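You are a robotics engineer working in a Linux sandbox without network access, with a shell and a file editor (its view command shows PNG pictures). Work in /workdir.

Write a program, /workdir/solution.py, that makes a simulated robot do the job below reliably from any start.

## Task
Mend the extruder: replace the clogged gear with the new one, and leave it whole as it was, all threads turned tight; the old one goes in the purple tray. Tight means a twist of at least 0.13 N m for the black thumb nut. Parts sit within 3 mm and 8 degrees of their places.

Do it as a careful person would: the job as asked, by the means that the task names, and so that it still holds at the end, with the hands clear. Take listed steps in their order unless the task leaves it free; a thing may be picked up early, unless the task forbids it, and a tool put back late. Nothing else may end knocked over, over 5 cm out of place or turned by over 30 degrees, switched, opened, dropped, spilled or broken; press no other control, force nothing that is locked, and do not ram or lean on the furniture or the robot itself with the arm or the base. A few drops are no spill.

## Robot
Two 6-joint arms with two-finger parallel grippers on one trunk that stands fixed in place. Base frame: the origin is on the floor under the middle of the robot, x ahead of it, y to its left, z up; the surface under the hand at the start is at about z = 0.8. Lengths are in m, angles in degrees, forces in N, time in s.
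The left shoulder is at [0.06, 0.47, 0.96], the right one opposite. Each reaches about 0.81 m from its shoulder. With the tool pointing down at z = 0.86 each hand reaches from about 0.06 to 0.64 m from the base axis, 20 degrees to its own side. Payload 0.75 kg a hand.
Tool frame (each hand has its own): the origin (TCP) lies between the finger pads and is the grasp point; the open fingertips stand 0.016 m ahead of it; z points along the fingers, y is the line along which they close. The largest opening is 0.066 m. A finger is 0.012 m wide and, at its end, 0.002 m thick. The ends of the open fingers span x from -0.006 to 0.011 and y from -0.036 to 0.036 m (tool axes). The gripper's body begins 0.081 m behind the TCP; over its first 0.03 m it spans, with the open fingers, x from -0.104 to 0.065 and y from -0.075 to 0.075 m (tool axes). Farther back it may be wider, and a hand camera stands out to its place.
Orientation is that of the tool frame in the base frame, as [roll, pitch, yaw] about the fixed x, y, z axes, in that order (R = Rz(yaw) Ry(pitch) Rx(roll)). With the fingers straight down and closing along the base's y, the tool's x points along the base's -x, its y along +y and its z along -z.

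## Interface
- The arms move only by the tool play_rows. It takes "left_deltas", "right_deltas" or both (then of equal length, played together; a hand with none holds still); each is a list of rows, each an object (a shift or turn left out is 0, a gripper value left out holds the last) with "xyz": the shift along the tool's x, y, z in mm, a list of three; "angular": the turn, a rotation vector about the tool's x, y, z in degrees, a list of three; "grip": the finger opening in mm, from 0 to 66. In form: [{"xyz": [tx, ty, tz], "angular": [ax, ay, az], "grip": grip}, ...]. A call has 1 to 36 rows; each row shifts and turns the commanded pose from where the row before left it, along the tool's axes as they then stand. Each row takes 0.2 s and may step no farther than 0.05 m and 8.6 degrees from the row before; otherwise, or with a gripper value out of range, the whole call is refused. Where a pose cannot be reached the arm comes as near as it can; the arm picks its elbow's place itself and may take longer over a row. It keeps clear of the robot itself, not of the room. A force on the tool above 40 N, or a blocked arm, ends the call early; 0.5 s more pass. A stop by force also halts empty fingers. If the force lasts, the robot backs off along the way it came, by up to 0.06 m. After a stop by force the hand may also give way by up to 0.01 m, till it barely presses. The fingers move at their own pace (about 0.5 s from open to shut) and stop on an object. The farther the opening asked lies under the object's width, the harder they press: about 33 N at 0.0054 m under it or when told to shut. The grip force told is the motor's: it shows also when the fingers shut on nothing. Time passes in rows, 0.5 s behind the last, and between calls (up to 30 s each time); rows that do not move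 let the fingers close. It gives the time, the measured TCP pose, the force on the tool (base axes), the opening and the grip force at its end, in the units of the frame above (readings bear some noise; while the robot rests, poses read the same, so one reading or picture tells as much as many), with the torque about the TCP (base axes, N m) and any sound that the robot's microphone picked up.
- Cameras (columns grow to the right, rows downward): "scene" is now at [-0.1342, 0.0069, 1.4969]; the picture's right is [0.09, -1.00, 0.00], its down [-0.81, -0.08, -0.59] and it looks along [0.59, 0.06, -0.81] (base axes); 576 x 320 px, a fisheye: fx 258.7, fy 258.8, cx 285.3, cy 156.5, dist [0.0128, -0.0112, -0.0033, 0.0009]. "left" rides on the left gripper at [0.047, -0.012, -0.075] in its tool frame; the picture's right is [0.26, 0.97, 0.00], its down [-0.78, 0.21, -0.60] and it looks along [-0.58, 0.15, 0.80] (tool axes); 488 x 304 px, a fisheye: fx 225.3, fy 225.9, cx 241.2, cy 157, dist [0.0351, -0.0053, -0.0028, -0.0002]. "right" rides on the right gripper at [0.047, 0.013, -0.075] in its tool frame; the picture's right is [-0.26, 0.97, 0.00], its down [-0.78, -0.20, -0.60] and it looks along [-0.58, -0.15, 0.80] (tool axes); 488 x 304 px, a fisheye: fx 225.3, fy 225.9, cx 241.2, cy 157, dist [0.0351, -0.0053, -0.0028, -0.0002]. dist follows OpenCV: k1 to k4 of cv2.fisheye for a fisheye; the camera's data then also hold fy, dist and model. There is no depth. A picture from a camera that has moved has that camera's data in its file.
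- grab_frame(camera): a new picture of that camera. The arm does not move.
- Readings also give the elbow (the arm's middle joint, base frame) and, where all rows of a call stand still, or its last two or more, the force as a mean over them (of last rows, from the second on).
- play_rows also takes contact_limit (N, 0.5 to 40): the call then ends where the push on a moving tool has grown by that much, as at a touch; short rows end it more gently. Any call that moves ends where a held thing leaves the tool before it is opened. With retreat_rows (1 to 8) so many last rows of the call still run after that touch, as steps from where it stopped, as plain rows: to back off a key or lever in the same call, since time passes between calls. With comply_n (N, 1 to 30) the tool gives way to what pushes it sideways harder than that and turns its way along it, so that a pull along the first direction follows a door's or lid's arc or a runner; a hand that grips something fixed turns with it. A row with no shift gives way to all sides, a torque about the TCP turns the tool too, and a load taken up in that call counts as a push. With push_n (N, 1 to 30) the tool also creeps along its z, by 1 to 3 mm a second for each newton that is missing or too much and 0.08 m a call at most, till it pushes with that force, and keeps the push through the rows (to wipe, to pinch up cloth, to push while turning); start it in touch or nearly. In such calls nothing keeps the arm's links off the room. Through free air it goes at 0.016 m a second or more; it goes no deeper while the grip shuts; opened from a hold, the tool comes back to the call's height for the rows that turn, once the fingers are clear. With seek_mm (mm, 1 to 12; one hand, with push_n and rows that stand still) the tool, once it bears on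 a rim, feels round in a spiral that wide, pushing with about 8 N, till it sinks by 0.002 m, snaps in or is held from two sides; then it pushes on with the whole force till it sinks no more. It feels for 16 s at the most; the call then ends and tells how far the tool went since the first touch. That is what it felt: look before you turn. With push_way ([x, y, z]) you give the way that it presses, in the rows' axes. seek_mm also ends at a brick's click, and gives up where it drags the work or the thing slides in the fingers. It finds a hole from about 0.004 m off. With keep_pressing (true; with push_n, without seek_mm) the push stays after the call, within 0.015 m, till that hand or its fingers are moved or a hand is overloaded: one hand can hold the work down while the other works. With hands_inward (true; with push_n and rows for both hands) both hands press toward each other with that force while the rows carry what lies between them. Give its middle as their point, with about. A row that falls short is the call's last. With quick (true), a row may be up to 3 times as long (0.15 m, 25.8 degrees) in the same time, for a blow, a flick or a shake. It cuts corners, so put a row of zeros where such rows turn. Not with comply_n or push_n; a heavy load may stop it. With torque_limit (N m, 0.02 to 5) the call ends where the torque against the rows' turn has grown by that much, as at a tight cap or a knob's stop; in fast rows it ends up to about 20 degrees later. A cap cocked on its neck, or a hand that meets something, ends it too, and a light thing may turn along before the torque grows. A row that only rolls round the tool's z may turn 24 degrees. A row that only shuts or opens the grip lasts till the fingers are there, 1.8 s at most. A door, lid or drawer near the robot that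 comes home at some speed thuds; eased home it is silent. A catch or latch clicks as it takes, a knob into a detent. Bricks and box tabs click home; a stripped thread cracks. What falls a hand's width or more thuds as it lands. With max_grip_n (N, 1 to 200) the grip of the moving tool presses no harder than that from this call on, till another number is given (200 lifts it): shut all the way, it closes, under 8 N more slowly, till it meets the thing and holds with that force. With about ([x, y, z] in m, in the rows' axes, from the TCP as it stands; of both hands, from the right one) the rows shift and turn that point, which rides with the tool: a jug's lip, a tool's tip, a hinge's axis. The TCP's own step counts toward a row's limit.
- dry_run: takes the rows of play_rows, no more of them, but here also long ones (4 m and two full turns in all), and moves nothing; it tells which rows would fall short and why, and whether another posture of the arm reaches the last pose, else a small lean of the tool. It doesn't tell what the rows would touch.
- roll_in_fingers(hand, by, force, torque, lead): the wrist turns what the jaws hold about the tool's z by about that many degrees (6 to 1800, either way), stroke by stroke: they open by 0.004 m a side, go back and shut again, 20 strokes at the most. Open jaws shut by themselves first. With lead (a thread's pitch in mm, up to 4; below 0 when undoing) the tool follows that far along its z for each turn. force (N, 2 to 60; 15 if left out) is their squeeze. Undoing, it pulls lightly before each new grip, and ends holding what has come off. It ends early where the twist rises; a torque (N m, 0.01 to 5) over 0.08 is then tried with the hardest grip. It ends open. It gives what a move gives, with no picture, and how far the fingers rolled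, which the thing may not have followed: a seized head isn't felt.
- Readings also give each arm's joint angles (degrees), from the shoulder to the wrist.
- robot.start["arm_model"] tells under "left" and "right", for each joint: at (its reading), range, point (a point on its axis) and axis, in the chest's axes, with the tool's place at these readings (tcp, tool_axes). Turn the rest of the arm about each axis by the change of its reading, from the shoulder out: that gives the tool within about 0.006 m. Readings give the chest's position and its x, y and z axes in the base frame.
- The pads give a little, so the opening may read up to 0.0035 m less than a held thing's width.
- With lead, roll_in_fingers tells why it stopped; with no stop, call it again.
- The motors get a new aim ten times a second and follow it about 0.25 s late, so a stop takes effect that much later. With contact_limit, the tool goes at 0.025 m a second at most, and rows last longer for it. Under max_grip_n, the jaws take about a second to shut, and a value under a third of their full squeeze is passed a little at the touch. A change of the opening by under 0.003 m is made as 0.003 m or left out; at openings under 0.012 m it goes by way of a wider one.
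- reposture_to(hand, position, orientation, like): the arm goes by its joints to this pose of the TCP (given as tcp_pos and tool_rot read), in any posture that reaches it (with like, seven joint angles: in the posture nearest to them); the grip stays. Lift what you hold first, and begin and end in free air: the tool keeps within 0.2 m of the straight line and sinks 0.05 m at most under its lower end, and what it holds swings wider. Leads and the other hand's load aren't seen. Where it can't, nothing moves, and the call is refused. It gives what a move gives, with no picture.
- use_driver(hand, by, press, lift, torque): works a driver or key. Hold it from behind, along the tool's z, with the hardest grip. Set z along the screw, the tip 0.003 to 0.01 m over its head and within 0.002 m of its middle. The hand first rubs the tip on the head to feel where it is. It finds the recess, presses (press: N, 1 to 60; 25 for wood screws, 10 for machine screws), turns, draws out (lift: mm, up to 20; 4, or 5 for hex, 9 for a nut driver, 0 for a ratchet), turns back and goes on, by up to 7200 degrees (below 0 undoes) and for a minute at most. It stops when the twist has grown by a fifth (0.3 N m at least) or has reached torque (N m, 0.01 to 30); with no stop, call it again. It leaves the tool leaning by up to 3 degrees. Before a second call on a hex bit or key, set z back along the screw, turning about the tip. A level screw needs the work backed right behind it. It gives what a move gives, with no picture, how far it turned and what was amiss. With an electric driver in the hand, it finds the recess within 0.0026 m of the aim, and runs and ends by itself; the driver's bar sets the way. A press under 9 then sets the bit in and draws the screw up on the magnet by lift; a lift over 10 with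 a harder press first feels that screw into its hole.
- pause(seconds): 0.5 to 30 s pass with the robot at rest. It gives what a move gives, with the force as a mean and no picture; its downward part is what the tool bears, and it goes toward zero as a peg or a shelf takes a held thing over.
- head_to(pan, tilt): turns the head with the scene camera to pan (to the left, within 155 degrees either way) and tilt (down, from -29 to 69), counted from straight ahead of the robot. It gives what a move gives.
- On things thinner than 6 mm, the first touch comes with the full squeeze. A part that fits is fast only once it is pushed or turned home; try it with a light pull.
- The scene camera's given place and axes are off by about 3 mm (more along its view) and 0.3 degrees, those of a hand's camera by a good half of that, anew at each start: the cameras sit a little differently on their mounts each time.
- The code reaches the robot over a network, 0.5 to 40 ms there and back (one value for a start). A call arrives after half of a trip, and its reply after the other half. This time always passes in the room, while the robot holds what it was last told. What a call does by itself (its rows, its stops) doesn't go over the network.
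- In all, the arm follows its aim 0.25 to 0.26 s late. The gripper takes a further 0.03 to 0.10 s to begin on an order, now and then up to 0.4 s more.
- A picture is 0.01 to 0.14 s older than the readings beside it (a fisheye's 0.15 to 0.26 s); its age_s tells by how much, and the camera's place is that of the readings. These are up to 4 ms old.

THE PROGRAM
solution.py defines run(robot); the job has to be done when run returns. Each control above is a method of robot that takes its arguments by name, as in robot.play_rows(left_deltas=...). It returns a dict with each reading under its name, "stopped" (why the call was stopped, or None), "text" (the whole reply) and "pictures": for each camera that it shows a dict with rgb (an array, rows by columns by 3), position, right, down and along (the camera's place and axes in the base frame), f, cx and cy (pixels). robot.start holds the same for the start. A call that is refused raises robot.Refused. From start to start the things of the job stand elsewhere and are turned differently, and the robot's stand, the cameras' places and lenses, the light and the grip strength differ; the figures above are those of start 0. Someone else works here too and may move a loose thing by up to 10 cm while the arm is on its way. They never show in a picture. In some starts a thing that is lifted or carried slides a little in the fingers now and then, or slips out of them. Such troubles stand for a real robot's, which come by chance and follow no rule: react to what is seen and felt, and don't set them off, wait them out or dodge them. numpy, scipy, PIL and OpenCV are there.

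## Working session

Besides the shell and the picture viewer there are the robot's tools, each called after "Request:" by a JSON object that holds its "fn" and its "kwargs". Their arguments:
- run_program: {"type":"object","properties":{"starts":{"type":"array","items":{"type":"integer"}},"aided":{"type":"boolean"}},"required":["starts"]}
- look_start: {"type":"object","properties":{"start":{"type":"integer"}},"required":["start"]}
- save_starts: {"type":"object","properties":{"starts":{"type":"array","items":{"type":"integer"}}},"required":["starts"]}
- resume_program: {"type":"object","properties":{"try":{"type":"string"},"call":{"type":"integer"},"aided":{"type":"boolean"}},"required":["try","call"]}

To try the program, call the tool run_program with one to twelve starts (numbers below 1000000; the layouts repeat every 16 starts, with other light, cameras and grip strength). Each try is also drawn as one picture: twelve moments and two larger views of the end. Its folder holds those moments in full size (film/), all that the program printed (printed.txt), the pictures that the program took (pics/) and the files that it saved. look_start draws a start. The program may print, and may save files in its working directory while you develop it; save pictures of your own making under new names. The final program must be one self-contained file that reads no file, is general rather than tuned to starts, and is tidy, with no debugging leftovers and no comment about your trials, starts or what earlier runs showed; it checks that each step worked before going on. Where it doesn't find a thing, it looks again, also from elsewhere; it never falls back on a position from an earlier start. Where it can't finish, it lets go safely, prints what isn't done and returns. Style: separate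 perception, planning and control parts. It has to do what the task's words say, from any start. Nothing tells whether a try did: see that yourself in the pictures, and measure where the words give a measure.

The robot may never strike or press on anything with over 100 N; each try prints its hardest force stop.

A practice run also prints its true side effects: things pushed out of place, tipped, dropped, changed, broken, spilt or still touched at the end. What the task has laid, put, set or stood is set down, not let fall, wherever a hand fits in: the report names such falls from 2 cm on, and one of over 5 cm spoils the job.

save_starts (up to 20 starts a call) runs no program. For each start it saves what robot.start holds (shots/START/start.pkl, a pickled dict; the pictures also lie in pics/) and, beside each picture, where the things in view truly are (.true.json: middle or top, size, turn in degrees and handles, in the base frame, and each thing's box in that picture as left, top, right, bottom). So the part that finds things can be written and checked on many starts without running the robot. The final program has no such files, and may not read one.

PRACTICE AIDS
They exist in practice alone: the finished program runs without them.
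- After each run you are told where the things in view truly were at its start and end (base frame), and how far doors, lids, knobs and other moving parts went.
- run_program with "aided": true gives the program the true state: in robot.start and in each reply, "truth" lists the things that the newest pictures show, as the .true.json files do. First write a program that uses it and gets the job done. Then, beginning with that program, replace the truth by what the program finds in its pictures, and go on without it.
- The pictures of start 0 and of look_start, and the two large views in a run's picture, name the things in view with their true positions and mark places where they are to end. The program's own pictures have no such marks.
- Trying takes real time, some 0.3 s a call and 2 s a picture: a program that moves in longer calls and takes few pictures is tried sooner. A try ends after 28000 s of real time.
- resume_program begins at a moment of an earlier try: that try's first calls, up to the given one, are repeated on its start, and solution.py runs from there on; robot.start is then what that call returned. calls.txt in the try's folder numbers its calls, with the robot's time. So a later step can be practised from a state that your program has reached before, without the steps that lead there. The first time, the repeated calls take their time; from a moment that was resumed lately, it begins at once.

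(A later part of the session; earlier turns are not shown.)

```bash
cd /workdir && cat src/a_geometry.py src/b_solids.py src/c_models.py src/d_fit.py
```

```text
"""Replaces the clogged gear of the extruder and screws it together again.

Lengths are in mm and angles in degrees. A pose is a 4 x 4 matrix.
"""
import cv2
import numpy as np
from scipy import ndimage
from scipy.optimize import least_squares
from scipy.spatial import ConvexHull
from scipy.spatial.transform import Rotation


class Trouble(Exception):
    """A step did not work out."""


class Blocked(Trouble):
    """An arm has run into something."""

    def __init__(self, side, reason, spot):
        super().__init__('the %s arm was stopped: %s' % (side, reason))
        self.spot = spot


class Missing(Trouble):
    """A thing is not where it was thought to be."""

    def __init__(self, thing):
        super().__init__('the %s is not where it was' % thing.name)
        self.thing = thing


# ---------------------------------------------------------------- geometry

def turn(vector):
    """Rotation matrix of a rotation vector."""
    return cv2.Rodrigues(np.radians(np.asarray(vector, float)))[0]


def turn_vector(rotation):
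    return np.degrees(Rotation.from_matrix(rotation).as_rotvec())


def frame(rotation=np.eye(3), position=(0, 0, 0)):
    pose = np.eye(4)
    pose[:3, :3], pose[:3, 3] = rotation, position
    return pose


def shift(x=0., y=0., z=0.):
    return frame(position=(x, y, z))


def spin(angle):
    return frame(turn([0, 0, angle]))


def inverse(pose):
    return frame(pose[:3, :3].T, -pose[:3, :3].T @ pose[:3, 3])


def apply(pose, points):
    return np.asarray(points, float) @ pose[:3, :3].T + pose[:3, 3]


def norm(vectors):
    return np.linalg.norm(vectors, axis=-1)


def unit(vectors):
    return vectors / np.maximum(norm(vectors), 1e-12)[..., None]


def wrap(angle, period=360):
    return (angle + period / 2) % period - period / 2


def bearing(vector):
    return np.degrees(np.arctan2(vector[1], vector[0]))


def heading(angle):
    return np.array([np.cos(np.radians(angle)), np.sin(np.radians(angle))])


def yaw_of(pose):
    return bearing(pose[:2, 0])


def angle_between(a, b):
    return np.degrees(np.arctan2(norm(np.cross(a, b)), np.dot(a, b)))


def swing(a, b):
    """The smallest rotation that takes direction a to direction b."""
    return turn(unit(np.cross(a, b)) * angle_between(a, b))


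def nearest_rotation(matrix):
    u, _, vt = np.linalg.svd(np.array(matrix, float))
    return u @ vt


def about(pose, point, angle):
    """The pose, turned about its own upright axis through one of its points."""
    return pose @ shift(*point) @ spin(angle) @ inverse(shift(*point))


def hand(yaw, lean=0.):
    """A tool that points down, or leans its tip towards the yaw; its camera looks that way."""
    return spin(yaw) @ frame(turn([0, -lean, 0]) @ np.diag([-1., 1, -1]))


def grid(xs, ys):
    return np.stack(np.meshgrid(xs, ys, indexing='ij'), -1)


def difference(a, b):
    """Shift and rotation vector from pose b to pose a."""
    return np.r_[a[:3, 3] - b[:3, 3], turn_vector(a[:3, :3] @ b[:3, :3].T)]


# ---------------------------------------------------------------- perception: shapes

class Block:
    """A convex solid of one colour."""

    def __init__(self, corners, colour, sharp=True):
        corners = np.array(corners, float)
        self.colour, self.sharp = colour, sharp
        self.corners, self.middle = corners, corners.mean(0)
        self.planes = np.unique(ConvexHull(corners).equations.round(6) + 0., axis=0)
        on = abs(corners @ self.planes[:, :3].T + self.planes[:, 3]) < 1e-3
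        self.lines = [(corners[i], corners[j]) for i in range(len(corners)) for j in range(i)
                      if (on[i] & on[j]).sum() >= 2]

    def hit(self, eye, rays):
        slope = rays @ self.planes[:, :3].T
        slope[abs(slope) < 1e-9] = 1e-9
        reach = -(self.planes[:, :3] @ eye + self.planes[:, 3]) / slope
        enter = np.where(slope < 0, reach, -np.inf).max(1)
        leave = np.where(slope > 0, reach, np.inf).min(1)
        return np.where((enter < leave) & (enter > 0), enter, np.inf)

    def edges(self, eye, step):
        points, ways = [], []
        for a, b in self.lines:
            count = int(norm(b - a) / step)
            points.append(np.linspace(a, b, count + 2)[1:-1])
            ways.append(np.tile(unit(b - a), (count, 1)))
        return np.vstack(points), np.vstack(ways)


class Rod:
    """An upright cylinder of one colour."""

    def __init__(self, x, y, diameter, low, high, colour, sharp=True):
        self.colour, self.sharp = colour, sharp
        self.middle = np.array([x, y, (low + high) / 2])
        self.radius, self.ends = diameter / 2, (low, high)
        self.corners = np.array([[*(self.middle[:2] + self.radius * heading(angle)), z]
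                                 for angle in range(0, 360, 45) for z in self.ends])

    def hit(self, eye, rays):
        off = eye[:2] - self.middle[:2]
        a, b = np.maximum((rays[:, :2] ** 2).sum(1), 1e-12), rays[:, :2] @ off
        square = b * b - a * (off @ off - self.radius ** 2)
        root = np.sqrt(np.maximum(square, 0))
        climb = np.where(abs(rays[:, 2]) < 1e-9, 1e-9, rays[:, 2])
        caps = [(z - eye[2]) / climb for z in self.ends]
        enter = np.maximum((-b - root) / a, np.minimum(*caps))
        leave = np.minimum((-b + root) / a, np.maximum(*caps))
        return np.where((square > 0) & (enter < leave) & (enter > 0), enter, np.inf)

    def edges(self, eye, step):
        angles = np.linspace(0, 360, max(10, int(2 * np.pi * self.radius / step)), endpoint=False)
        rim, along = self.middle[:2] + self.radius * heading(angles).T, heading(angles + 90).T
        near = self.ends[int(eye[2] > self.middle[2])]
        ends = self.ends if self.ends[1] - self.ends[0] > .1 else [near]
        points = [np.c_[rim, 0 * angles + z] for z in ends]
        ways = [np.c_[along, 0 * angles] for _ in ends]
        off = eye[:2] - self.middle[:2]
        if norm(off) > 1.1 * self.radius:
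            heights = np.linspace(*self.ends, int((self.ends[1] - self.ends[0]) / step) + 2)[1:-1]
            for side in (-1, 1):
                angle = bearing(off) + side * np.degrees(np.arccos(self.radius / norm(off)))
                foot = self.middle[:2] + self.radius * heading(angle)
                points.append(np.c_[np.tile(foot, (len(heights), 1)), heights])
                ways.append(np.tile([0., 0, 1], (len(heights), 1)))
        return np.vstack(points), np.vstack(ways)


def box(xs, ys, zs, colour, sharp=True):
    return Block([(x, y, z) for x in xs for y in ys for z in zs], colour, sharp)


def square(side, bevel, zs, colour, sharp=True):
    a, b = side / 2, side / 2 - bevel
    return Block([(i * x, j * y, z) for x, y in ((a, b), (b, a)) for i in (-1, 1) for j in (-1, 1) for z in zs],
                 colour, sharp)


def disc(x, y, diameter, z, colour):
    return Rod(x, y, diameter, z, z + .02, colour)


# ---------------------------------------------------------------- perception: the things of the job

WOOD, RED, WHITE, BLACK = (140, 100, 76), (140, 27, 22), (205, 188, 175), (45, 40, 39)
ALLOY, PURPLE = (145, 128, 122), (125, 40, 110)
STEEL, BRASS, SOOT, VOID, SHADE = (170, 155, 150), (190, 140, 45), (65, 55, 45), (14, 12, 11), (100, 90, 85)

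TABLE = 800.                                  # height of the table top
STUDS = ((15.5, 15.5), (-15.5, -15.5))        # the extruder's frame: on the table, under its shaft
GEAR_SEAT, SHAFT_TOP, COVER_SEAT, NUT_SEAT, STUD_TOP = 44., 62.5, 65., 73., 78.
THREAD_START, PITCH = 77.5, .8
LEVER_X = 17.                                 # the lever points along -y
TRAY_FLOOR = 4.


def motor_solids(flank=False):
    """The motor with its drive, as it shows from above or, with its flank, from the side."""
    if flank:
        solids = [square(42, 4, (0, 9), ALLOY, False), square(41, 4, (9, 31), BLACK), square(42, 4, (31, 40), ALLOY, False),
                  box((-13, 13), (-20.7, -20.5), (13, 27), WHITE), square(42, 2.2, (40, 43.8), RED)]
    else:
        solids = [square(42, 5, (0, 40), WOOD, False), square(42.2, 2.2, (42, 43), RED)]
    solids += [box((13, 20.8), (-19, 8), (43, 46), RED), box((13.8, 20.3), (-45.3, -18.5), (45, 51.4), RED),
               box((-1.5, 9), (12.5, 21), (43, 53), RED, False), box((1, 7), (21, 29), (45.5, 51.5), WOOD, False),
               Rod(13.8, 0, 10.8, 48, 52.4, STEEL), Rod(0, 0, 5, 43, SHAFT_TOP, STEEL)]
    for x, y in STUDS:
        solids += [Rod(x, y, 8.6, 43, COVER_SEAT, RED), Rod(x, y, 4.5, COVER_SEAT, STUD_TOP, STEEL)]
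    return solids


def gear_solids(z, colour):
    return [Rod(0, 0, 14.9, z, z + 20, colour), disc(0, 0, 5, z + 20, VOID), disc(0, 0, 5, z - .02, VOID)]


def cover_solids(z):
    return [square(42, .3, (z, z + 8), WHITE)] + [disc(x, y, 5.5, z + 8, SHADE) for x, y in STUDS]


def nut_solids(z, x=0, y=0):
    return [Rod(x, y, 19.8, z + 3.3, z + 13, BLACK), Rod(x, y, 12, z, z + 3.3, BLACK),
            disc(x, y, 5.2, z + 13, VOID), disc(x, y, 5.2, z - .02, VOID)]


def tray_solids():
    spans = [((-55, -52), (-40, 40)), ((52, 55), (-40, 40)), ((-52, 52), (-40, -37)), ((-52, 52), (37, 40))]
    return [box(xs, ys, (0, 22), PURPLE) for xs, ys in spans] + [box((-52, 52), (-37, 37), (0, TRAY_FLOOR), PURPLE, False)]


def finger_solids(opening, back=-50):
    """The two wedges of the gripper in the tool's frame, as far back as asked."""
    share = (17 - back) / 47
    tip = [(x, y, 17) for x in (-1.8, 8.4) for y in (.4, 1.7)]
    root = [(x, y, back) for x in (-1.8 - 15.2 * share, 8.4 + 9.2 * share) for y in (.4 + 3.9 * share, 1.7 + 22 * share)]
    return [Block([(x, side * (y + opening / 2), z) for x, y, z in tip + root], BLACK) for side in (-1, 1)]


# ---------------------------------------------------------------- perception: pictures

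class Picture:
    """A fisheye picture with the pose of its camera and the bodies that ride in front of it."""

    def __init__(self, data, pose=None, riders=()):
        self.rgb = np.asarray(data['rgb']).astype(np.float32)
        self.height, self.width = self.rgb.shape[:2]
        self.focus = np.array([data['f'], data['fy']])
        self.centre = np.array([data['cx'], data['cy']])
        self.lens = np.array(data['dist'])
        self.pose = camera_pose(data) if pose is None else pose
        self.riders = list(riders)
        self.log = np.log(cv2.GaussianBlur(self.rgb, (0, 0), .6) + 8)

    def bend(self, angle):
        return angle * np.polyval([*self.lens[::-1], 1], angle ** 2)

    def project(self, points):
        seen = apply(inverse(self.pose), points)
        off = np.maximum(norm(seen[..., :2]), 1e-9)
        return seen[..., :2] * (self.bend(np.arctan2(off, seen[..., 2])) / off)[..., None] * self.focus + self.centre

    def rays(self, pixels):
        flat = (np.asarray(pixels, float) - self.centre) / self.focus
        bent = angle = np.maximum(norm(flat), 1e-9)
        for _ in range(5):
            angle = angle * bent / self.bend(angle)
        rays = np.concatenate([flat * (np.sin(angle) / bent)[..., None], np.cos(angle)[..., None]], -1)
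        return rays @ self.pose[:3, :3].T

    def on_level(self, pixels, z):
        rays, eye = self.rays(pixels), self.pose[:3, 3]
        return eye + rays * ((z - eye[2]) / np.minimum(rays[..., 2], -1e-3))[..., None]

    def holds(self, pixels, margin=5):
        inside = (pixels > margin) & (pixels < [self.width - margin, self.height - margin])
        return inside.all(-1) & (norm(pixels - self.centre) < .49 * self.width - margin)

    @staticmethod
    def sample(image, pixels):
        pixels = pixels.astype(np.float32)
        return cv2.remap(image, pixels[..., 0], pixels[..., 1], cv2.INTER_LINEAR, borderMode=cv2.BORDER_REPLICATE)

    def cast(self, bodies, rays):
        """Distance to the first solid along each ray, and its number (the last number: none)."""
        reach = []
        for solids, pose in bodies:
            eye, turned = apply(inverse(pose), self.pose[:3, 3]), rays @ pose[:3, :3]
            reach += [solid.hit(eye, turned) for solid in solids]
        reach = np.array(reach + [np.full(len(rays), 1e9)])
        return reach.min(0), reach.argmin(0)


def camera_pose(data):
    axes = nearest_rotation([data['right'], data['down'], data['along']]).T
    return frame(axes, 1000 * np.array(data['position']))


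class Outline:
    """Points on the visible edges of a body, with the change of colour expected across each."""

    def __init__(self, picture, solids, pose, others=(), spacing=2.5):
        bodies = [(solids, pose), *others, *picture.riders]
        every = [solid for group, _ in bodies for solid in group]
        eye = apply(inverse(pose), picture.pose[:3, 3])
        pieces = [s.edges(eye, spacing * norm(s.middle - eye) / picture.focus[0]) for s in solids if s.sharp]
        points, ways = (np.vstack(piece) for piece in zip(*pieces))
        sight = apply(pose, points) - picture.pose[:3, 3]
        seen = picture.cast(bodies, unit(sight))[0] > norm(sight) - .3
        points, ways = points[seen], ways[seen]
        pixels = picture.project(apply(pose, points))
        normals = unit(picture.project(apply(pose, points + .01 * ways)) - pixels)[:, ::-1] * [-1, 1]
        beside = np.vstack([pixels + step * normals for step in (-2.2, -.4, .4, 2.2)])
        found = picture.cast(bodies, picture.rays(beside))[1].reshape(4, -1)
        shades = np.log(np.array([solid.colour for solid in every] + [WOOD]) + 8.)[found]
        change = shades[2] - shades[1]
        clean = (shades[0] == shades[1]).all(1) & (shades[2] == shades[3]).all(1)
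        own = (found[1:3] < len(solids)).astype(int)
        keep = clean & own.any(0) & (norm(change) > .45) & picture.holds(pixels)
        if picture.riders and len(points):
            ring = np.vstack([pixels + 3 * heading(angle) for angle in (0, 90, 180, 270)])
            covered = picture.cast(picture.riders, picture.rays(ring))[0] < 1e8
            keep &= ~covered.reshape(4, -1).any(0)
        self.points, self.pixels, self.normals, self.change = points[keep], pixels[keep], normals[keep], change[keep]
        self.outward = (own[0] - own[1])[keep]
        self.picture, self.offset, self.clear = picture, np.zeros(len(self)), np.zeros(len(self))

    def __len__(self):
        return len(self.points)

    def contrast(self, pixels, gap=1.2):
        """The share of the expected change that shows across each of its pixels (one row a point)."""
        step, log = gap * self.normals[:, None], self.picture.log
        change = Picture.sample(log, pixels + step) - Picture.sample(log, pixels - step)
        return (change * self.change[:, None]).sum(-1) / (self.change ** 2).sum(-1)[:, None]

    def best_slide(self, radius):
        """The slide in the picture that lays the most points on fitting edges, and their share."""
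        steps = np.arange(-radius, radius + .1, 1.5)
        slides = np.stack(np.meshgrid(steps, steps), -1).reshape(-1, 2)
        score = np.clip(self.contrast(self.pixels[:, None] + slides, 1.6) / .45, -.3, 1).mean(0)
        return slides[score.argmax()], score.max()

    def measure(self, radius):
        """Finds how far along its normal each point's edge lies, and how clear that edge is."""
        steps = np.arange(-radius, radius + .01, .5)
        contrast = self.contrast(self.pixels[:, None] + steps[:, None] * self.normals[:, None])
        best = (np.minimum(contrast, 1.2) * (1 - .3 * (steps / radius) ** 2)).argmax(1)
        offset, clear = steps[best], np.clip((contrast[np.arange(len(self)), best] - .1) / .25, 0, 1)
        across = np.linspace(-2.2, 2.2, 12)
        for _ in range(2):
            line = self.pixels[:, None] + (offset[:, None] + across)[..., None] * self.normals[:, None]
            colours = Picture.sample(self.picture.rgb, line)
            jump = colours[:, -1] - colours[:, 0]
            share = ((colours - colours[:, :1]) * jump[:, None]).sum(-1) / ((jump ** 2).sum(-1)[:, None] + 1)
            offset = offset + np.clip(4.4 * (.5 - np.clip(share, 0, 1).mean(1)), -.7, .7)
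        self.offset, self.clear = offset, clear

    def misses(self, pose):
        """By how many pixels the points miss their measured edges if the body has this pose."""
        return ((self.picture.project(apply(pose, self.points)) - self.pixels) * self.normals).sum(1) - self.offset


def slide_onto(picture, solids, guesses, radius, others=()):
    """The guessed pose that suits the picture best, slid by up to so many pixels."""
    best, best_score = guesses[0], -1
    for guess in guesses:
        outline = Outline(picture, solids, guess, others, 3.5)
        if len(outline) >= 8:
            slide, score = outline.best_slide(radius)
            if score > best_score:
                middle = apply(guess, outline.points.mean(0))
                eye, ray = picture.pose[:3, 3], picture.rays(picture.project(middle) + slide)
                reach = (middle - eye)[2] / ray[2] if ray[2] < -.6 else norm(middle - eye)
                best, best_score = shift(*eye + reach * ray - middle) @ guess, score
    return best


def fit(picture, solids, pose, doubt, others=(), radii=(5, 3, 2, 1.5)):
    """Draws a body's pose onto the edges in the picture, allowing for blur that swells or shrinks the body.

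    The doubt (three shifts and three turns in the base's axes) says how far off the given pose may be.
    Gives the pose and the share of its outline that was found.
    """
    pivot = shift(*np.mean([solid.middle for solid in solids if solid.sharp], 0))
    prior, share = pose @ pivot, 0.
    stiffness = np.diag(1 / np.r_[doubt, .6] ** 2)

    def moved(step):
        middle = pose @ pivot
        return frame(turn(step[3:6]) @ middle[:3, :3], middle[:3, 3] + step[:3]) @ inverse(pivot)

    for radius in radii:
        outline = Outline(picture, solids, pose, others)
        if len(outline) < 8:
            return pose, 0.
        outline.measure(radius)
        start = outline.misses(pose)
        slopes = np.array([(outline.misses(moved(.01 * axis)) - start) / .01 for axis in np.eye(6)] + [outline.outward]).T
        away, step = np.r_[difference(pose @ pivot, prior), 0], np.zeros(7)
        for scale in radius * np.array([1, .5, .3, .25, .25]):
            weight = outline.clear / (1 + ((start + slopes @ step) / scale) ** 2) ** 2 / (.25 * radius + .3) ** 2
            step = -np.linalg.solve(slopes.T @ (weight[:, None] * slopes) + stiffness,
                                    slopes.T @ (weight * start) + stiffness @ away)
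        pose = moved(step)
        share = np.mean(outline.clear * (abs(start + slopes @ step) < .9))
    return pose, share


def track(picture, solids, pose, doubt, others=(), guesses=None, radius=30):
    """Fits a body where it was; if that is not convincing, also from the best of some guesses."""
    near = fit(picture, solids, pose, doubt, others)
    if near[1] > .75:
        return near
    start = slide_onto(picture, solids, guesses or [pose], radius, others)
    return max(near, fit(picture, solids, start, doubt, others), key=lambda found: found[1])
```

```bash
cd /workdir && cat src/e_find.py src/f_bench.py
```

```text
# ---------------------------------------------------------------- perception: finding things on the table

FARTHEST = 620.                               # no hand gets farther ahead


def tints(colours, wood):
    """How much lighter, redder and yellower than the table's wood the colours are."""
    change = np.log(np.asarray(colours, np.float32) + 8) - np.log(np.asarray(wood, np.float32) + 8)
    return change @ np.array([[.15, 1, 0], [.15, -1, 1], [.15, 0, -1]], np.float32)


def wood_among(colours):
    """The colour in which the table shows."""
    brown = colours[(colours[:, 0] > 1.12 * colours[:, 1]) & (colours[:, 1] > 1.05 * colours[:, 2])]
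    return np.median(brown[brown[:, 0] >= .6 * np.percentile(brown[:, 0], 90)], 0) if len(brown) > 20 else WOOD


class TopView:
    """A picture laid out flat on a level, as tints on a square grid."""

    def __init__(self, picture, middle, radius, level, cell):
        self.picture, self.cell = picture, cell
        steps = np.arange(-radius, radius + .1, cell)
        xs, ys = np.meshgrid(middle[0] + steps, middle[1] + steps, indexing='ij')
        self.points = np.stack([xs, ys, 0 * xs + level], -1)
        pixels = picture.project(self.points)
        self.seen = picture.holds(pixels) & ~self.covers(picture.riders)
        colours = Picture.sample(picture.rgb, pixels)
        self.tints = tints(colours, wood_among(colours[self.seen])) * self.seen[..., None]

    def first_hits(self, bodies, points):
        rays = unit(points.reshape(-1, 3) - self.picture.pose[:3, 3])
        return self.picture.cast(bodies, rays)[1].reshape(points.shape[:2])

    def covers(self, bodies):
        return self.first_hits(bodies, self.points) < sum(len(solids) for solids, _ in bodies)

    def blank(self, bodies, margin=5):
        """Leaves out what is known already."""
        covered = ndimage.binary_dilation(self.covers(bodies), iterations=int(margin / self.cell) + 1)
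        self.seen &= ~covered
        self.tints[covered] = 0

    def likeness(self, solids, pose, size):
        """For each cell, how like the body the view is if the body stands there."""
        half = int(size / self.cell)
        steps = self.cell * np.arange(-half, half + 1)
        patch = np.stack(np.meshgrid(pose[0, 3] + steps, pose[1, 3] + steps, self.points[0, 0, 2], indexing='ij'), -1)
        hits = self.first_hits([(solids, pose)], patch[:, :, 0])
        blur = .8 * norm(pose[:3, 3] - self.picture.pose[:3, 3]) / self.picture.focus[0] / self.cell
        model = cv2.GaussianBlur(tints([solid.colour for solid in solids] + [WOOD], WOOD)[hits], (0, 0), blur)
        window = ndimage.binary_dilation(hits < len(solids), iterations=int(6 / self.cell)).astype(np.float32)

        def summed(image, kernel):
            return cv2.filter2D(np.ascontiguousarray(image), -1, kernel, borderType=cv2.BORDER_CONSTANT)

        shared = sum(summed(self.tints[..., i], model[..., i].copy()) for i in range(3))
        return 2 * shared / ((model ** 2).sum() + summed((self.tints ** 2).sum(-1), window) + 1e-6)

    def best_places(self, solids, pose, size, yaws=(0,), count=3):
        """The poses that suit the view best, with their likeness; the body keeps its height and tilt."""
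        turned = [pose @ spin(yaw) for yaw in yaws]
        scores = np.array([self.likeness(solids, trial, size) for trial in turned])
        scores[:, self.points[..., 0] > FARTHEST] = -1
        places = []
        for _ in range(count):
            k, i, j = np.unravel_index(scores.argmax(), scores.shape)
            places.append((shift(*(self.points[i, j, :2] - pose[:2, 3])) @ turned[k], scores[k, i, j]))
            scores[:, norm(self.points - self.points[i, j]) < .6 * size] = -1
        return places


def candidates(picture, solids, guess, radius, period, known=(), count=3):
    """Where a body may stand within the radius of a guess, the likeliest place first; period 0 means round."""
    corners = np.vstack([solid.corners for solid in solids])
    level = guess[2, 3] + .8 * corners[:, 2].max()
    size = norm(corners[:, :2]).max() + .6 * corners[:, 2].max() + 8
    cell = float(np.clip(.7 * norm(guess[:3, 3] - picture.pose[:3, 3]) / picture.focus[0], 1.2, 2.5))
    view = TopView(picture, guess[:2, 3], radius + size / 2, level, cell)
    view.blank(known)
    found = []
    for pose, _ in view.best_places(solids, guess, size, range(0, max(period, 1), 15), count):
        near = TopView(picture, pose[:2, 3], size + 20, level, cell)
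        near.blank(known)
        found += near.best_places(solids, pose, size, range(-12, 13, 3) if period else (0,), 1)
    return sorted(found, key=lambda place: -place[1])


def whereabouts(pictures, colour, radius, points, known):
    """The point round which the pictures show most of a colour that the known bodies do not account for."""
    score = 0
    for picture in pictures:
        bodies, pixels = [*known, *picture.riders], grid(np.arange(0., picture.height, 2), np.arange(0., picture.width, 2))
        hits = picture.cast(bodies, picture.rays(pixels.reshape(-1, 2)[:, ::-1]))[1].reshape(pixels.shape[:2])
        expected = tints([solid.colour for solids, _ in bodies for solid in solids] + [WOOD], WOOD)[hits]
        places, colours = picture.project(points), picture.rgb[::2, ::2]
        shown = tints(colours, wood_among(Picture.sample(picture.rgb, places[None, ::20])[0]))
        surprise = np.clip(norm(shown - expected) - norm(shown - tints(colour, WOOD)), -.1, .3)
        blur = .3 * radius * picture.focus[0] / norm(points.mean(0) - picture.pose[:3, 3])
        score += ndimage.map_coordinates(cv2.GaussianBlur(surprise, (0, 0), blur), places.T[::-1] / 2, order=1)
    return points[score.argmax()]


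def attitude(pictures, solids, guesses, known):
    """Which of the guessed poses suits the pictures best; gives its number, the fitted pose and its share."""
    def suits(guess):
        outlines = [Outline(picture, solids, guess, known) for picture in pictures]
        return sum(outline.best_slide(9)[1] for outline in outlines if len(outline) >= 8)

    def fitted(index):
        pose, shares = guesses[index], []
        for picture in pictures * 2:
            pose, share = track(picture, solids, pose, (3, 3, 3, 6, 6, 6), known, radius=9)
            shares.append(share)
        return index, pose, np.mean(shares[len(pictures):])

    likeliest = np.argsort([-suits(guess) for guess in guesses])[:4]
    return max(map(fitted, likeliest), key=lambda found: found[2])


# ---------------------------------------------------------------- perception: what is where

CLOSE_DOUBT, ROUGH_DOUBT, WILD_DOUBT = (3, 3, 1.5, .4, .4, 3), (6, 6, 2, .4, .4, 5), (8, 8, 6, 3, 3, 6)
LEAST_SHARE, SURE_SHARE, LEAST_LIKENESS = .45, .55, .55
SIGHT = 135.                                  # so far round a spot one view from above reaches
PAD_DEPTH = 13.                               # how far ahead of the TCP the pads press


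class Rest:
    """A way to rest on the table: the pose over a level frame, how high to pinch, and from which sides (none: any)."""

    def __init__(self, pose=np.eye(4), pinch=0., sides=(), plain=None):
        self.pose, self.pinch, self.sides = pose, pinch, sides
        self.plain = plain or self            # for a part that lies on something else: the likest rest on the table


class Thing:
    """Something on the table. After a turn by its period it looks the same; period 0 means round."""

    def __init__(self, name, solids, period):
        self.name, self.solids, self.period = name, solids, period
        self.pose, self.rest, self.level = None, Rest(), None

    def foot(self, pose=None):
        """The level frame on the table over which it rests."""
        foot = (self.pose if pose is None else pose) @ inverse(self.rest.pose)
        return standing(apply(foot, (0, 0, self.rest.pinch)), yaw_of(foot))

    def rested(self, pose=None):
        return self.foot(pose) @ self.rest.pose


class Part(Thing):
    """A part that goes on a pin of the extruder. It has a pose while it is loose, and a level while on its pin."""

    def __init__(self, name, shape, period, pin, seat, entry, rests, across, width, opening, sides):
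        super().__init__(name, shape(0, 0, 0), period)
        self.shape, self.pin, self.seat, self.entry, self.level = shape, pin, seat, entry, seat
        self.across, self.width, self.opening, self.sides = across, width, opening, sides
        self.rests, self.rest = rests, rests[0]
        corners = np.vstack([solid.corners for solid in self.solids])
        self.middle = (corners.min(0) + corners.max(0)) / 2
        self.radius = norm(corners - self.middle).max()

    def is_upright(self):
        return self.rest is self.rests[0]

    def is_askew(self):
        return self.rest is not self.rest.plain

    def settle(self, pose, rest):
        """Takes a pose that is like this rest, though the part may be raised or propped up."""
        self.pose, self.rest, self.level = pose, rest, None
        flat = self.rested()
        lift = apply(pose, self.middle)[2] - apply(flat, self.middle)[2]
        if lift > 5.5 or angle_between(pose[:3, 2], flat[:3, 2]) > 15:
            foot = standing(apply(pose, self.middle), yaw_of(self.foot()))
            self.rest = Rest(inverse(foot) @ pose, rest.pinch + lift, rest.sides, rest)

    def grasp(self, side, lean=0.):
        """Its pose in the frame of a tool that takes it with this yaw and lean, the fingertips clear of the table."""
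        tool = shift(z=self.rest.pinch) @ hand(side, lean) @ shift(-self.across, 0, -PAD_DEPTH)
        lowest = apply(tool, finger_solids(0)[0].corners)[:, 2].min()
        return inverse(shift(z=max(1.5 - lowest, 0)) @ tool) @ self.rest.pose


class Extruder(Thing):
    """The motor with the parts that are on it."""

    def __init__(self, parts):
        self.name, self.period, self.parts = 'extruder', 360, parts
        self.pose, self.rest, self.level = None, Rest(), None
        self.station = None                   # the spot at which it is worked on

    def shape(self, flank=False, but=None):
        mounted = [part for part in self.parts if part.level is not None and part is not but]
        return motor_solids(flank) + [solid for part in mounted for solid in part.shape(part.level, *part.pin)]

    solids = property(shape)


def standing(spot, yaw=0.):
    return shift(*spot[:2], TABLE) @ spin(yaw)


def lying(radius, waist):
    """The rest on the side, with the top towards -x."""
    return Rest(frame(turn([0, -90, 0]), (waist, 0, radius)), radius, (0, 180))


def make_nut(name, stud):
    on_its_head = Rest(frame(turn([0, 180, 0]), (0, 0, 13)), 5.5)
    return Part(name, nut_solids, 0, stud, NUT_SEAT, THREAD_START,
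                [Rest(pinch=7.3), lying(10, 8.5), on_its_head], .7, 18.5, 35, ())


def make_gear(name, colour):
    return Part(name, lambda z, x, y: gear_solids(z, colour), 0, (0, 0), GEAR_SEAT, SHAFT_TOP,
                [Rest(pinch=15), lying(7.5, 11)], 2, 13.3, 26, (45, 225))


def make_cover():
    sides = (90, 180, 0, 270)
    return Part('cover', lambda z, x, y: cover_solids(z), 180, (0, 0), COVER_SEAT, STUD_TOP,
                [Rest(pinch=5.5, sides=sides), lying(21, 4)], 2.5, 41.2, 56, sides)


class Ground:
    """A map of the table: how far each place is from the edge, from the clutter and from bulky things, which may be tall."""
    CELL, CLUTTER_HEIGHT, BULK = 5., 45., 70.

    def __init__(self, picture, known):
        view = TopView(picture, (450, 0), 760, TABLE, self.CELL)
        view.blank(known, 8)
        nearest = ndimage.distance_transform_edt(~view.seen, return_distances=False, return_indices=True)
        wood = (abs(cv2.blur(view.tints, (2, 2))) < (.21, .13, .11)).all(-1)[tuple(nearest)]
        patches = ndimage.label(ndimage.binary_opening(wood & picture.holds(picture.project(view.points)), iterations=2))[0]
        top = patches == np.bincount(patches[patches > 0]).argmax()
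        table = cv2.fillConvexPoly(np.zeros(top.shape, np.uint8), cv2.convexHull(cv2.findNonZero(top.astype(np.uint8))), 1) > 0
        self.corner = view.points[0, 0, :2]
        self.edge = self.CELL * ndimage.distance_transform_edt(table)
        self.clutter = self.CELL * ndimage.distance_transform_edt(wood | (self.edge < 15))
        cores = self.CELL * ndimage.distance_transform_edt(~top & np.maximum.accumulate(table.any(1))[:, None]) > self.BULK
        self.bulk = np.maximum(self.CELL * ndimage.distance_transform_edt(~cores) - self.BULK, 0)
        self.shunned = []                     # spots at which an arm ran into something

    def read(self, layer, points):
        cells = np.clip(np.round((points[..., :2] - self.corner) / self.CELL).astype(int), 0, len(layer) - 1)
        return layer[cells[..., 0], cells[..., 1]]

    def to_edge(self, points):
        return self.read(self.edge, points)

    def to_clutter(self, points):
        above = np.maximum(points[..., 2] - TABLE - self.CLUTTER_HEIGHT, 0)
        return np.minimum(np.hypot(self.read(self.clutter, points), above), self.to_bulk(points))

    def to_bulk(self, points):
        return self.read(self.bulk, points)


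class Bench:
    """All that is known about the things of the job."""

    def __init__(self):
        self.nuts = [make_nut('first nut', STUDS[0]), make_nut('second nut', STUDS[1])]
        self.cover, self.old_gear, self.new_gear = make_cover(), make_gear('old gear', SOOT), make_gear('new gear', BRASS)
        self.new_gear.level = None
        self.extruder = Extruder([self.old_gear, self.new_gear, self.cover, *self.nuts])
        self.tray = Thing('tray', tray_solids(), 180)
        self.ground = None

    def things(self, but=()):
        return [thing for thing in (self.extruder, self.tray, *self.extruder.parts)
                if thing.pose is not None and thing not in but]

    def bodies(self, but=()):
        return [(thing.solids, thing.pose) for thing in self.things(but)]

    def place_of(self, thing):
        return thing.pose if thing.level is None else self.extruder.pose @ shift(*thing.pin, thing.level)

    def is_aside(self, part):
        return part.pose is not None and not part.is_askew() and norm((part.pose - self.extruder.pose)[:2, 3]) > 75

    def is_in_tray(self, part):
        return part.pose is not None and (abs(apply(inverse(self.tray.pose) @ part.pose, part.middle)) < (50, 35, 22)).all()

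    def gap(self, points, but=()):
        """How far the points are from the clutter and from the things."""
        gaps = self.ground.to_clutter(points)
        for solids, pose in self.bodies(but):
            local = apply(inverse(pose), points)
            for solid in solids:
                outside = np.maximum(solid.corners.min(0) - local, local - solid.corners.max(0))
                gaps = np.minimum(gaps, norm(np.maximum(outside, 0)))
        return gaps

    def floor(self, points):
        """How low these points of a hand and its load may be on their way."""
        top = max(solid.corners[:, 2].max() for solid in self.extruder.solids)
        over_extruder = norm(points[:, :2] - self.extruder.pose[:2, 3]) < 62
        over_clutter = self.ground.read(self.ground.clutter, points) < 15
        return TABLE + np.where(over_extruder, top + 9, np.where(over_clutter, self.ground.CLUTTER_HEIGHT + 12, 30))

    def survey(self, picture):
        """Finds the things in a picture from the head; says whether the extruder and the tray were in it."""
        for thing in (self.extruder, self.tray, self.new_gear):
            solids = thing.shape(flank=True) if thing is self.extruder else thing.solids
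            thing.pose = None
            pose, likeness = candidates(picture, solids, standing((380, 0)), 400, thing.period, self.bodies())[0]
            if likeness > LEAST_LIKENESS:
                thing.pose = pose
        if self.extruder.pose is None or self.tray.pose is None:
            return False
        self.ground = Ground(picture, self.bodies())
        return True

    def sees(self, picture, thing, doubt=CLOSE_DOUBT, guesses=None):
        """Follows a thing from where it was; says whether it is still about there."""
        if guesses is None:
            yaws = (0, -6, 6, -12, 12) if thing.period or thing.rest.sides else (0,)
            guesses = [thing.foot() @ spin(yaw) @ thing.rest.pose for yaw in yaws]
        pose, share = track(picture, thing.solids, thing.rested(), doubt, self.bodies(but=[thing]), guesses)
        if share > LEAST_SHARE:
            thing.pose = pose
        return share > LEAST_SHARE

    def see(self, picture, thing, doubt=CLOSE_DOUBT, guesses=None):
        if not self.sees(picture, thing, doubt, guesses):
            raise Missing(thing)

    def outlines_of_extruder(self, pictures):
        """Its outline in each picture that shows it, and its pose in the last; either end may be the lever's."""
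        options = []
        for flip in (0, 180):
            pose, outlines = self.extruder.pose @ spin(flip), []
            for picture in pictures:
                start = self.extruder.rested(pose)
                guesses = [start @ spin(yaw) for yaw in (0, -6, 6, -12, 12)]
                found, share = track(picture, self.extruder.solids, start, WILD_DOUBT, guesses=guesses, radius=45)
                if share > LEAST_SHARE:
                    pose = found
                    outlines.append(Outline(picture, self.extruder.solids, pose))
                    outlines[-1].measure(1.5)
            options.append((sum((outline.clear - .5).sum() for outline in outlines), outlines, pose))
        return max(options, key=lambda option: option[0])[1:]

    def is_seated(self, picture, part):
        """Whether the picture shows a part on its pin and all the way down."""
        rest = [(self.extruder.shape(but=part), self.extruder.pose)]
        seat = self.extruder.pose @ shift(*part.pin, part.seat)
        pose, share = fit(picture, part.solids, seat, (.3, .3, 4, .01, .01, .01), rest)
        return share > LEAST_SHARE and norm((pose - seat)[:3, 3]) < 2.5

    def places_for(self, picture, thing, spot):
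        """Where the picture may show a thing that is round about a spot, the likeliest place first."""
        for other in self.things(but=[thing]):
            if norm(other.pose[:2, 3] - spot) < SIGHT + 30:
                self.sees(picture, other, ROUGH_DOUBT)
        found = candidates(picture, thing.solids, standing(spot), SIGHT, thing.period, self.bodies(but=[thing]))
        return [pose for pose, likeness in found if likeness > .8 * LEAST_LIKENESS and norm(pose[:2, 3] - spot) < SIGHT + 20]

    def sees_at(self, picture, thing, poses):
        """Says whether a thing shows at one of these places."""
        before = thing.pose
        for thing.pose in poses:
            if self.sees(picture, thing, ROUGH_DOUBT):
                return True
        thing.pose = before
        return False

    def examine(self, pictures, part, spot):
        """Finds a part near a spot, however and on whatever it rests; says whether it is there."""
        known = [(self.extruder.shape(flank=True, but=part), self.extruder.pose), *self.bodies(but=[part, self.extruder])]
        steps = np.arange(-60, 61, 2.5)
        points = np.stack(np.meshgrid(spot[0] + steps, spot[1] + steps, TABLE + np.arange(4, 96, 2.5)), -1).reshape(-1, 3)
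        middle = whereabouts(pictures, part.solids[0].colour, part.radius, points[points[:, 2] < self.floor(points)], known)
        turns = [(rest, yaw) for rest in part.rests[:2] for yaw in (range(0, 360, 15) if rest.sides else (0,))]
        guesses = [frame((spin(yaw) @ rest.pose)[:3, :3], middle) @ shift(*-part.middle) for rest, yaw in turns]
        index, pose, share = attitude(pictures, part.solids, guesses, known)
        if share < SURE_SHARE:
            return False
        place = inverse(self.extruder.pose @ shift(*part.pin)) @ pose
        askew = max(angle_between(place[:3, 2], (0, 0, 1)), abs(wrap(yaw_of(place), 90)) * bool(part.period))
        if norm(place[:2, 3]) > 3 or askew > 10 or place[2, 3] > part.entry + 2.5:
            part.settle(pose, turns[index][0])
        elif part.level is None:
            level = part.entry if part in self.nuts else part.seat if place[2, 3] < part.seat + 3 else place[2, 3]
            part.pose, part.rest, part.level = None, part.rests[0], level
        return True

    def tell_ends(self, picture, nut):
        """Tells from a close view whether a standing nut is upright or on its head."""
        foot, others = nut.foot(), self.bodies(but=[nut])
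        fits = [(rest, *fit(picture, nut.solids, foot @ rest.pose, (3, 3, 1.5, .1, .1, .1), others)) for rest in nut.rests[::2]]
        nut.rest, nut.pose, _ = max(fits, key=lambda found: found[2])
```

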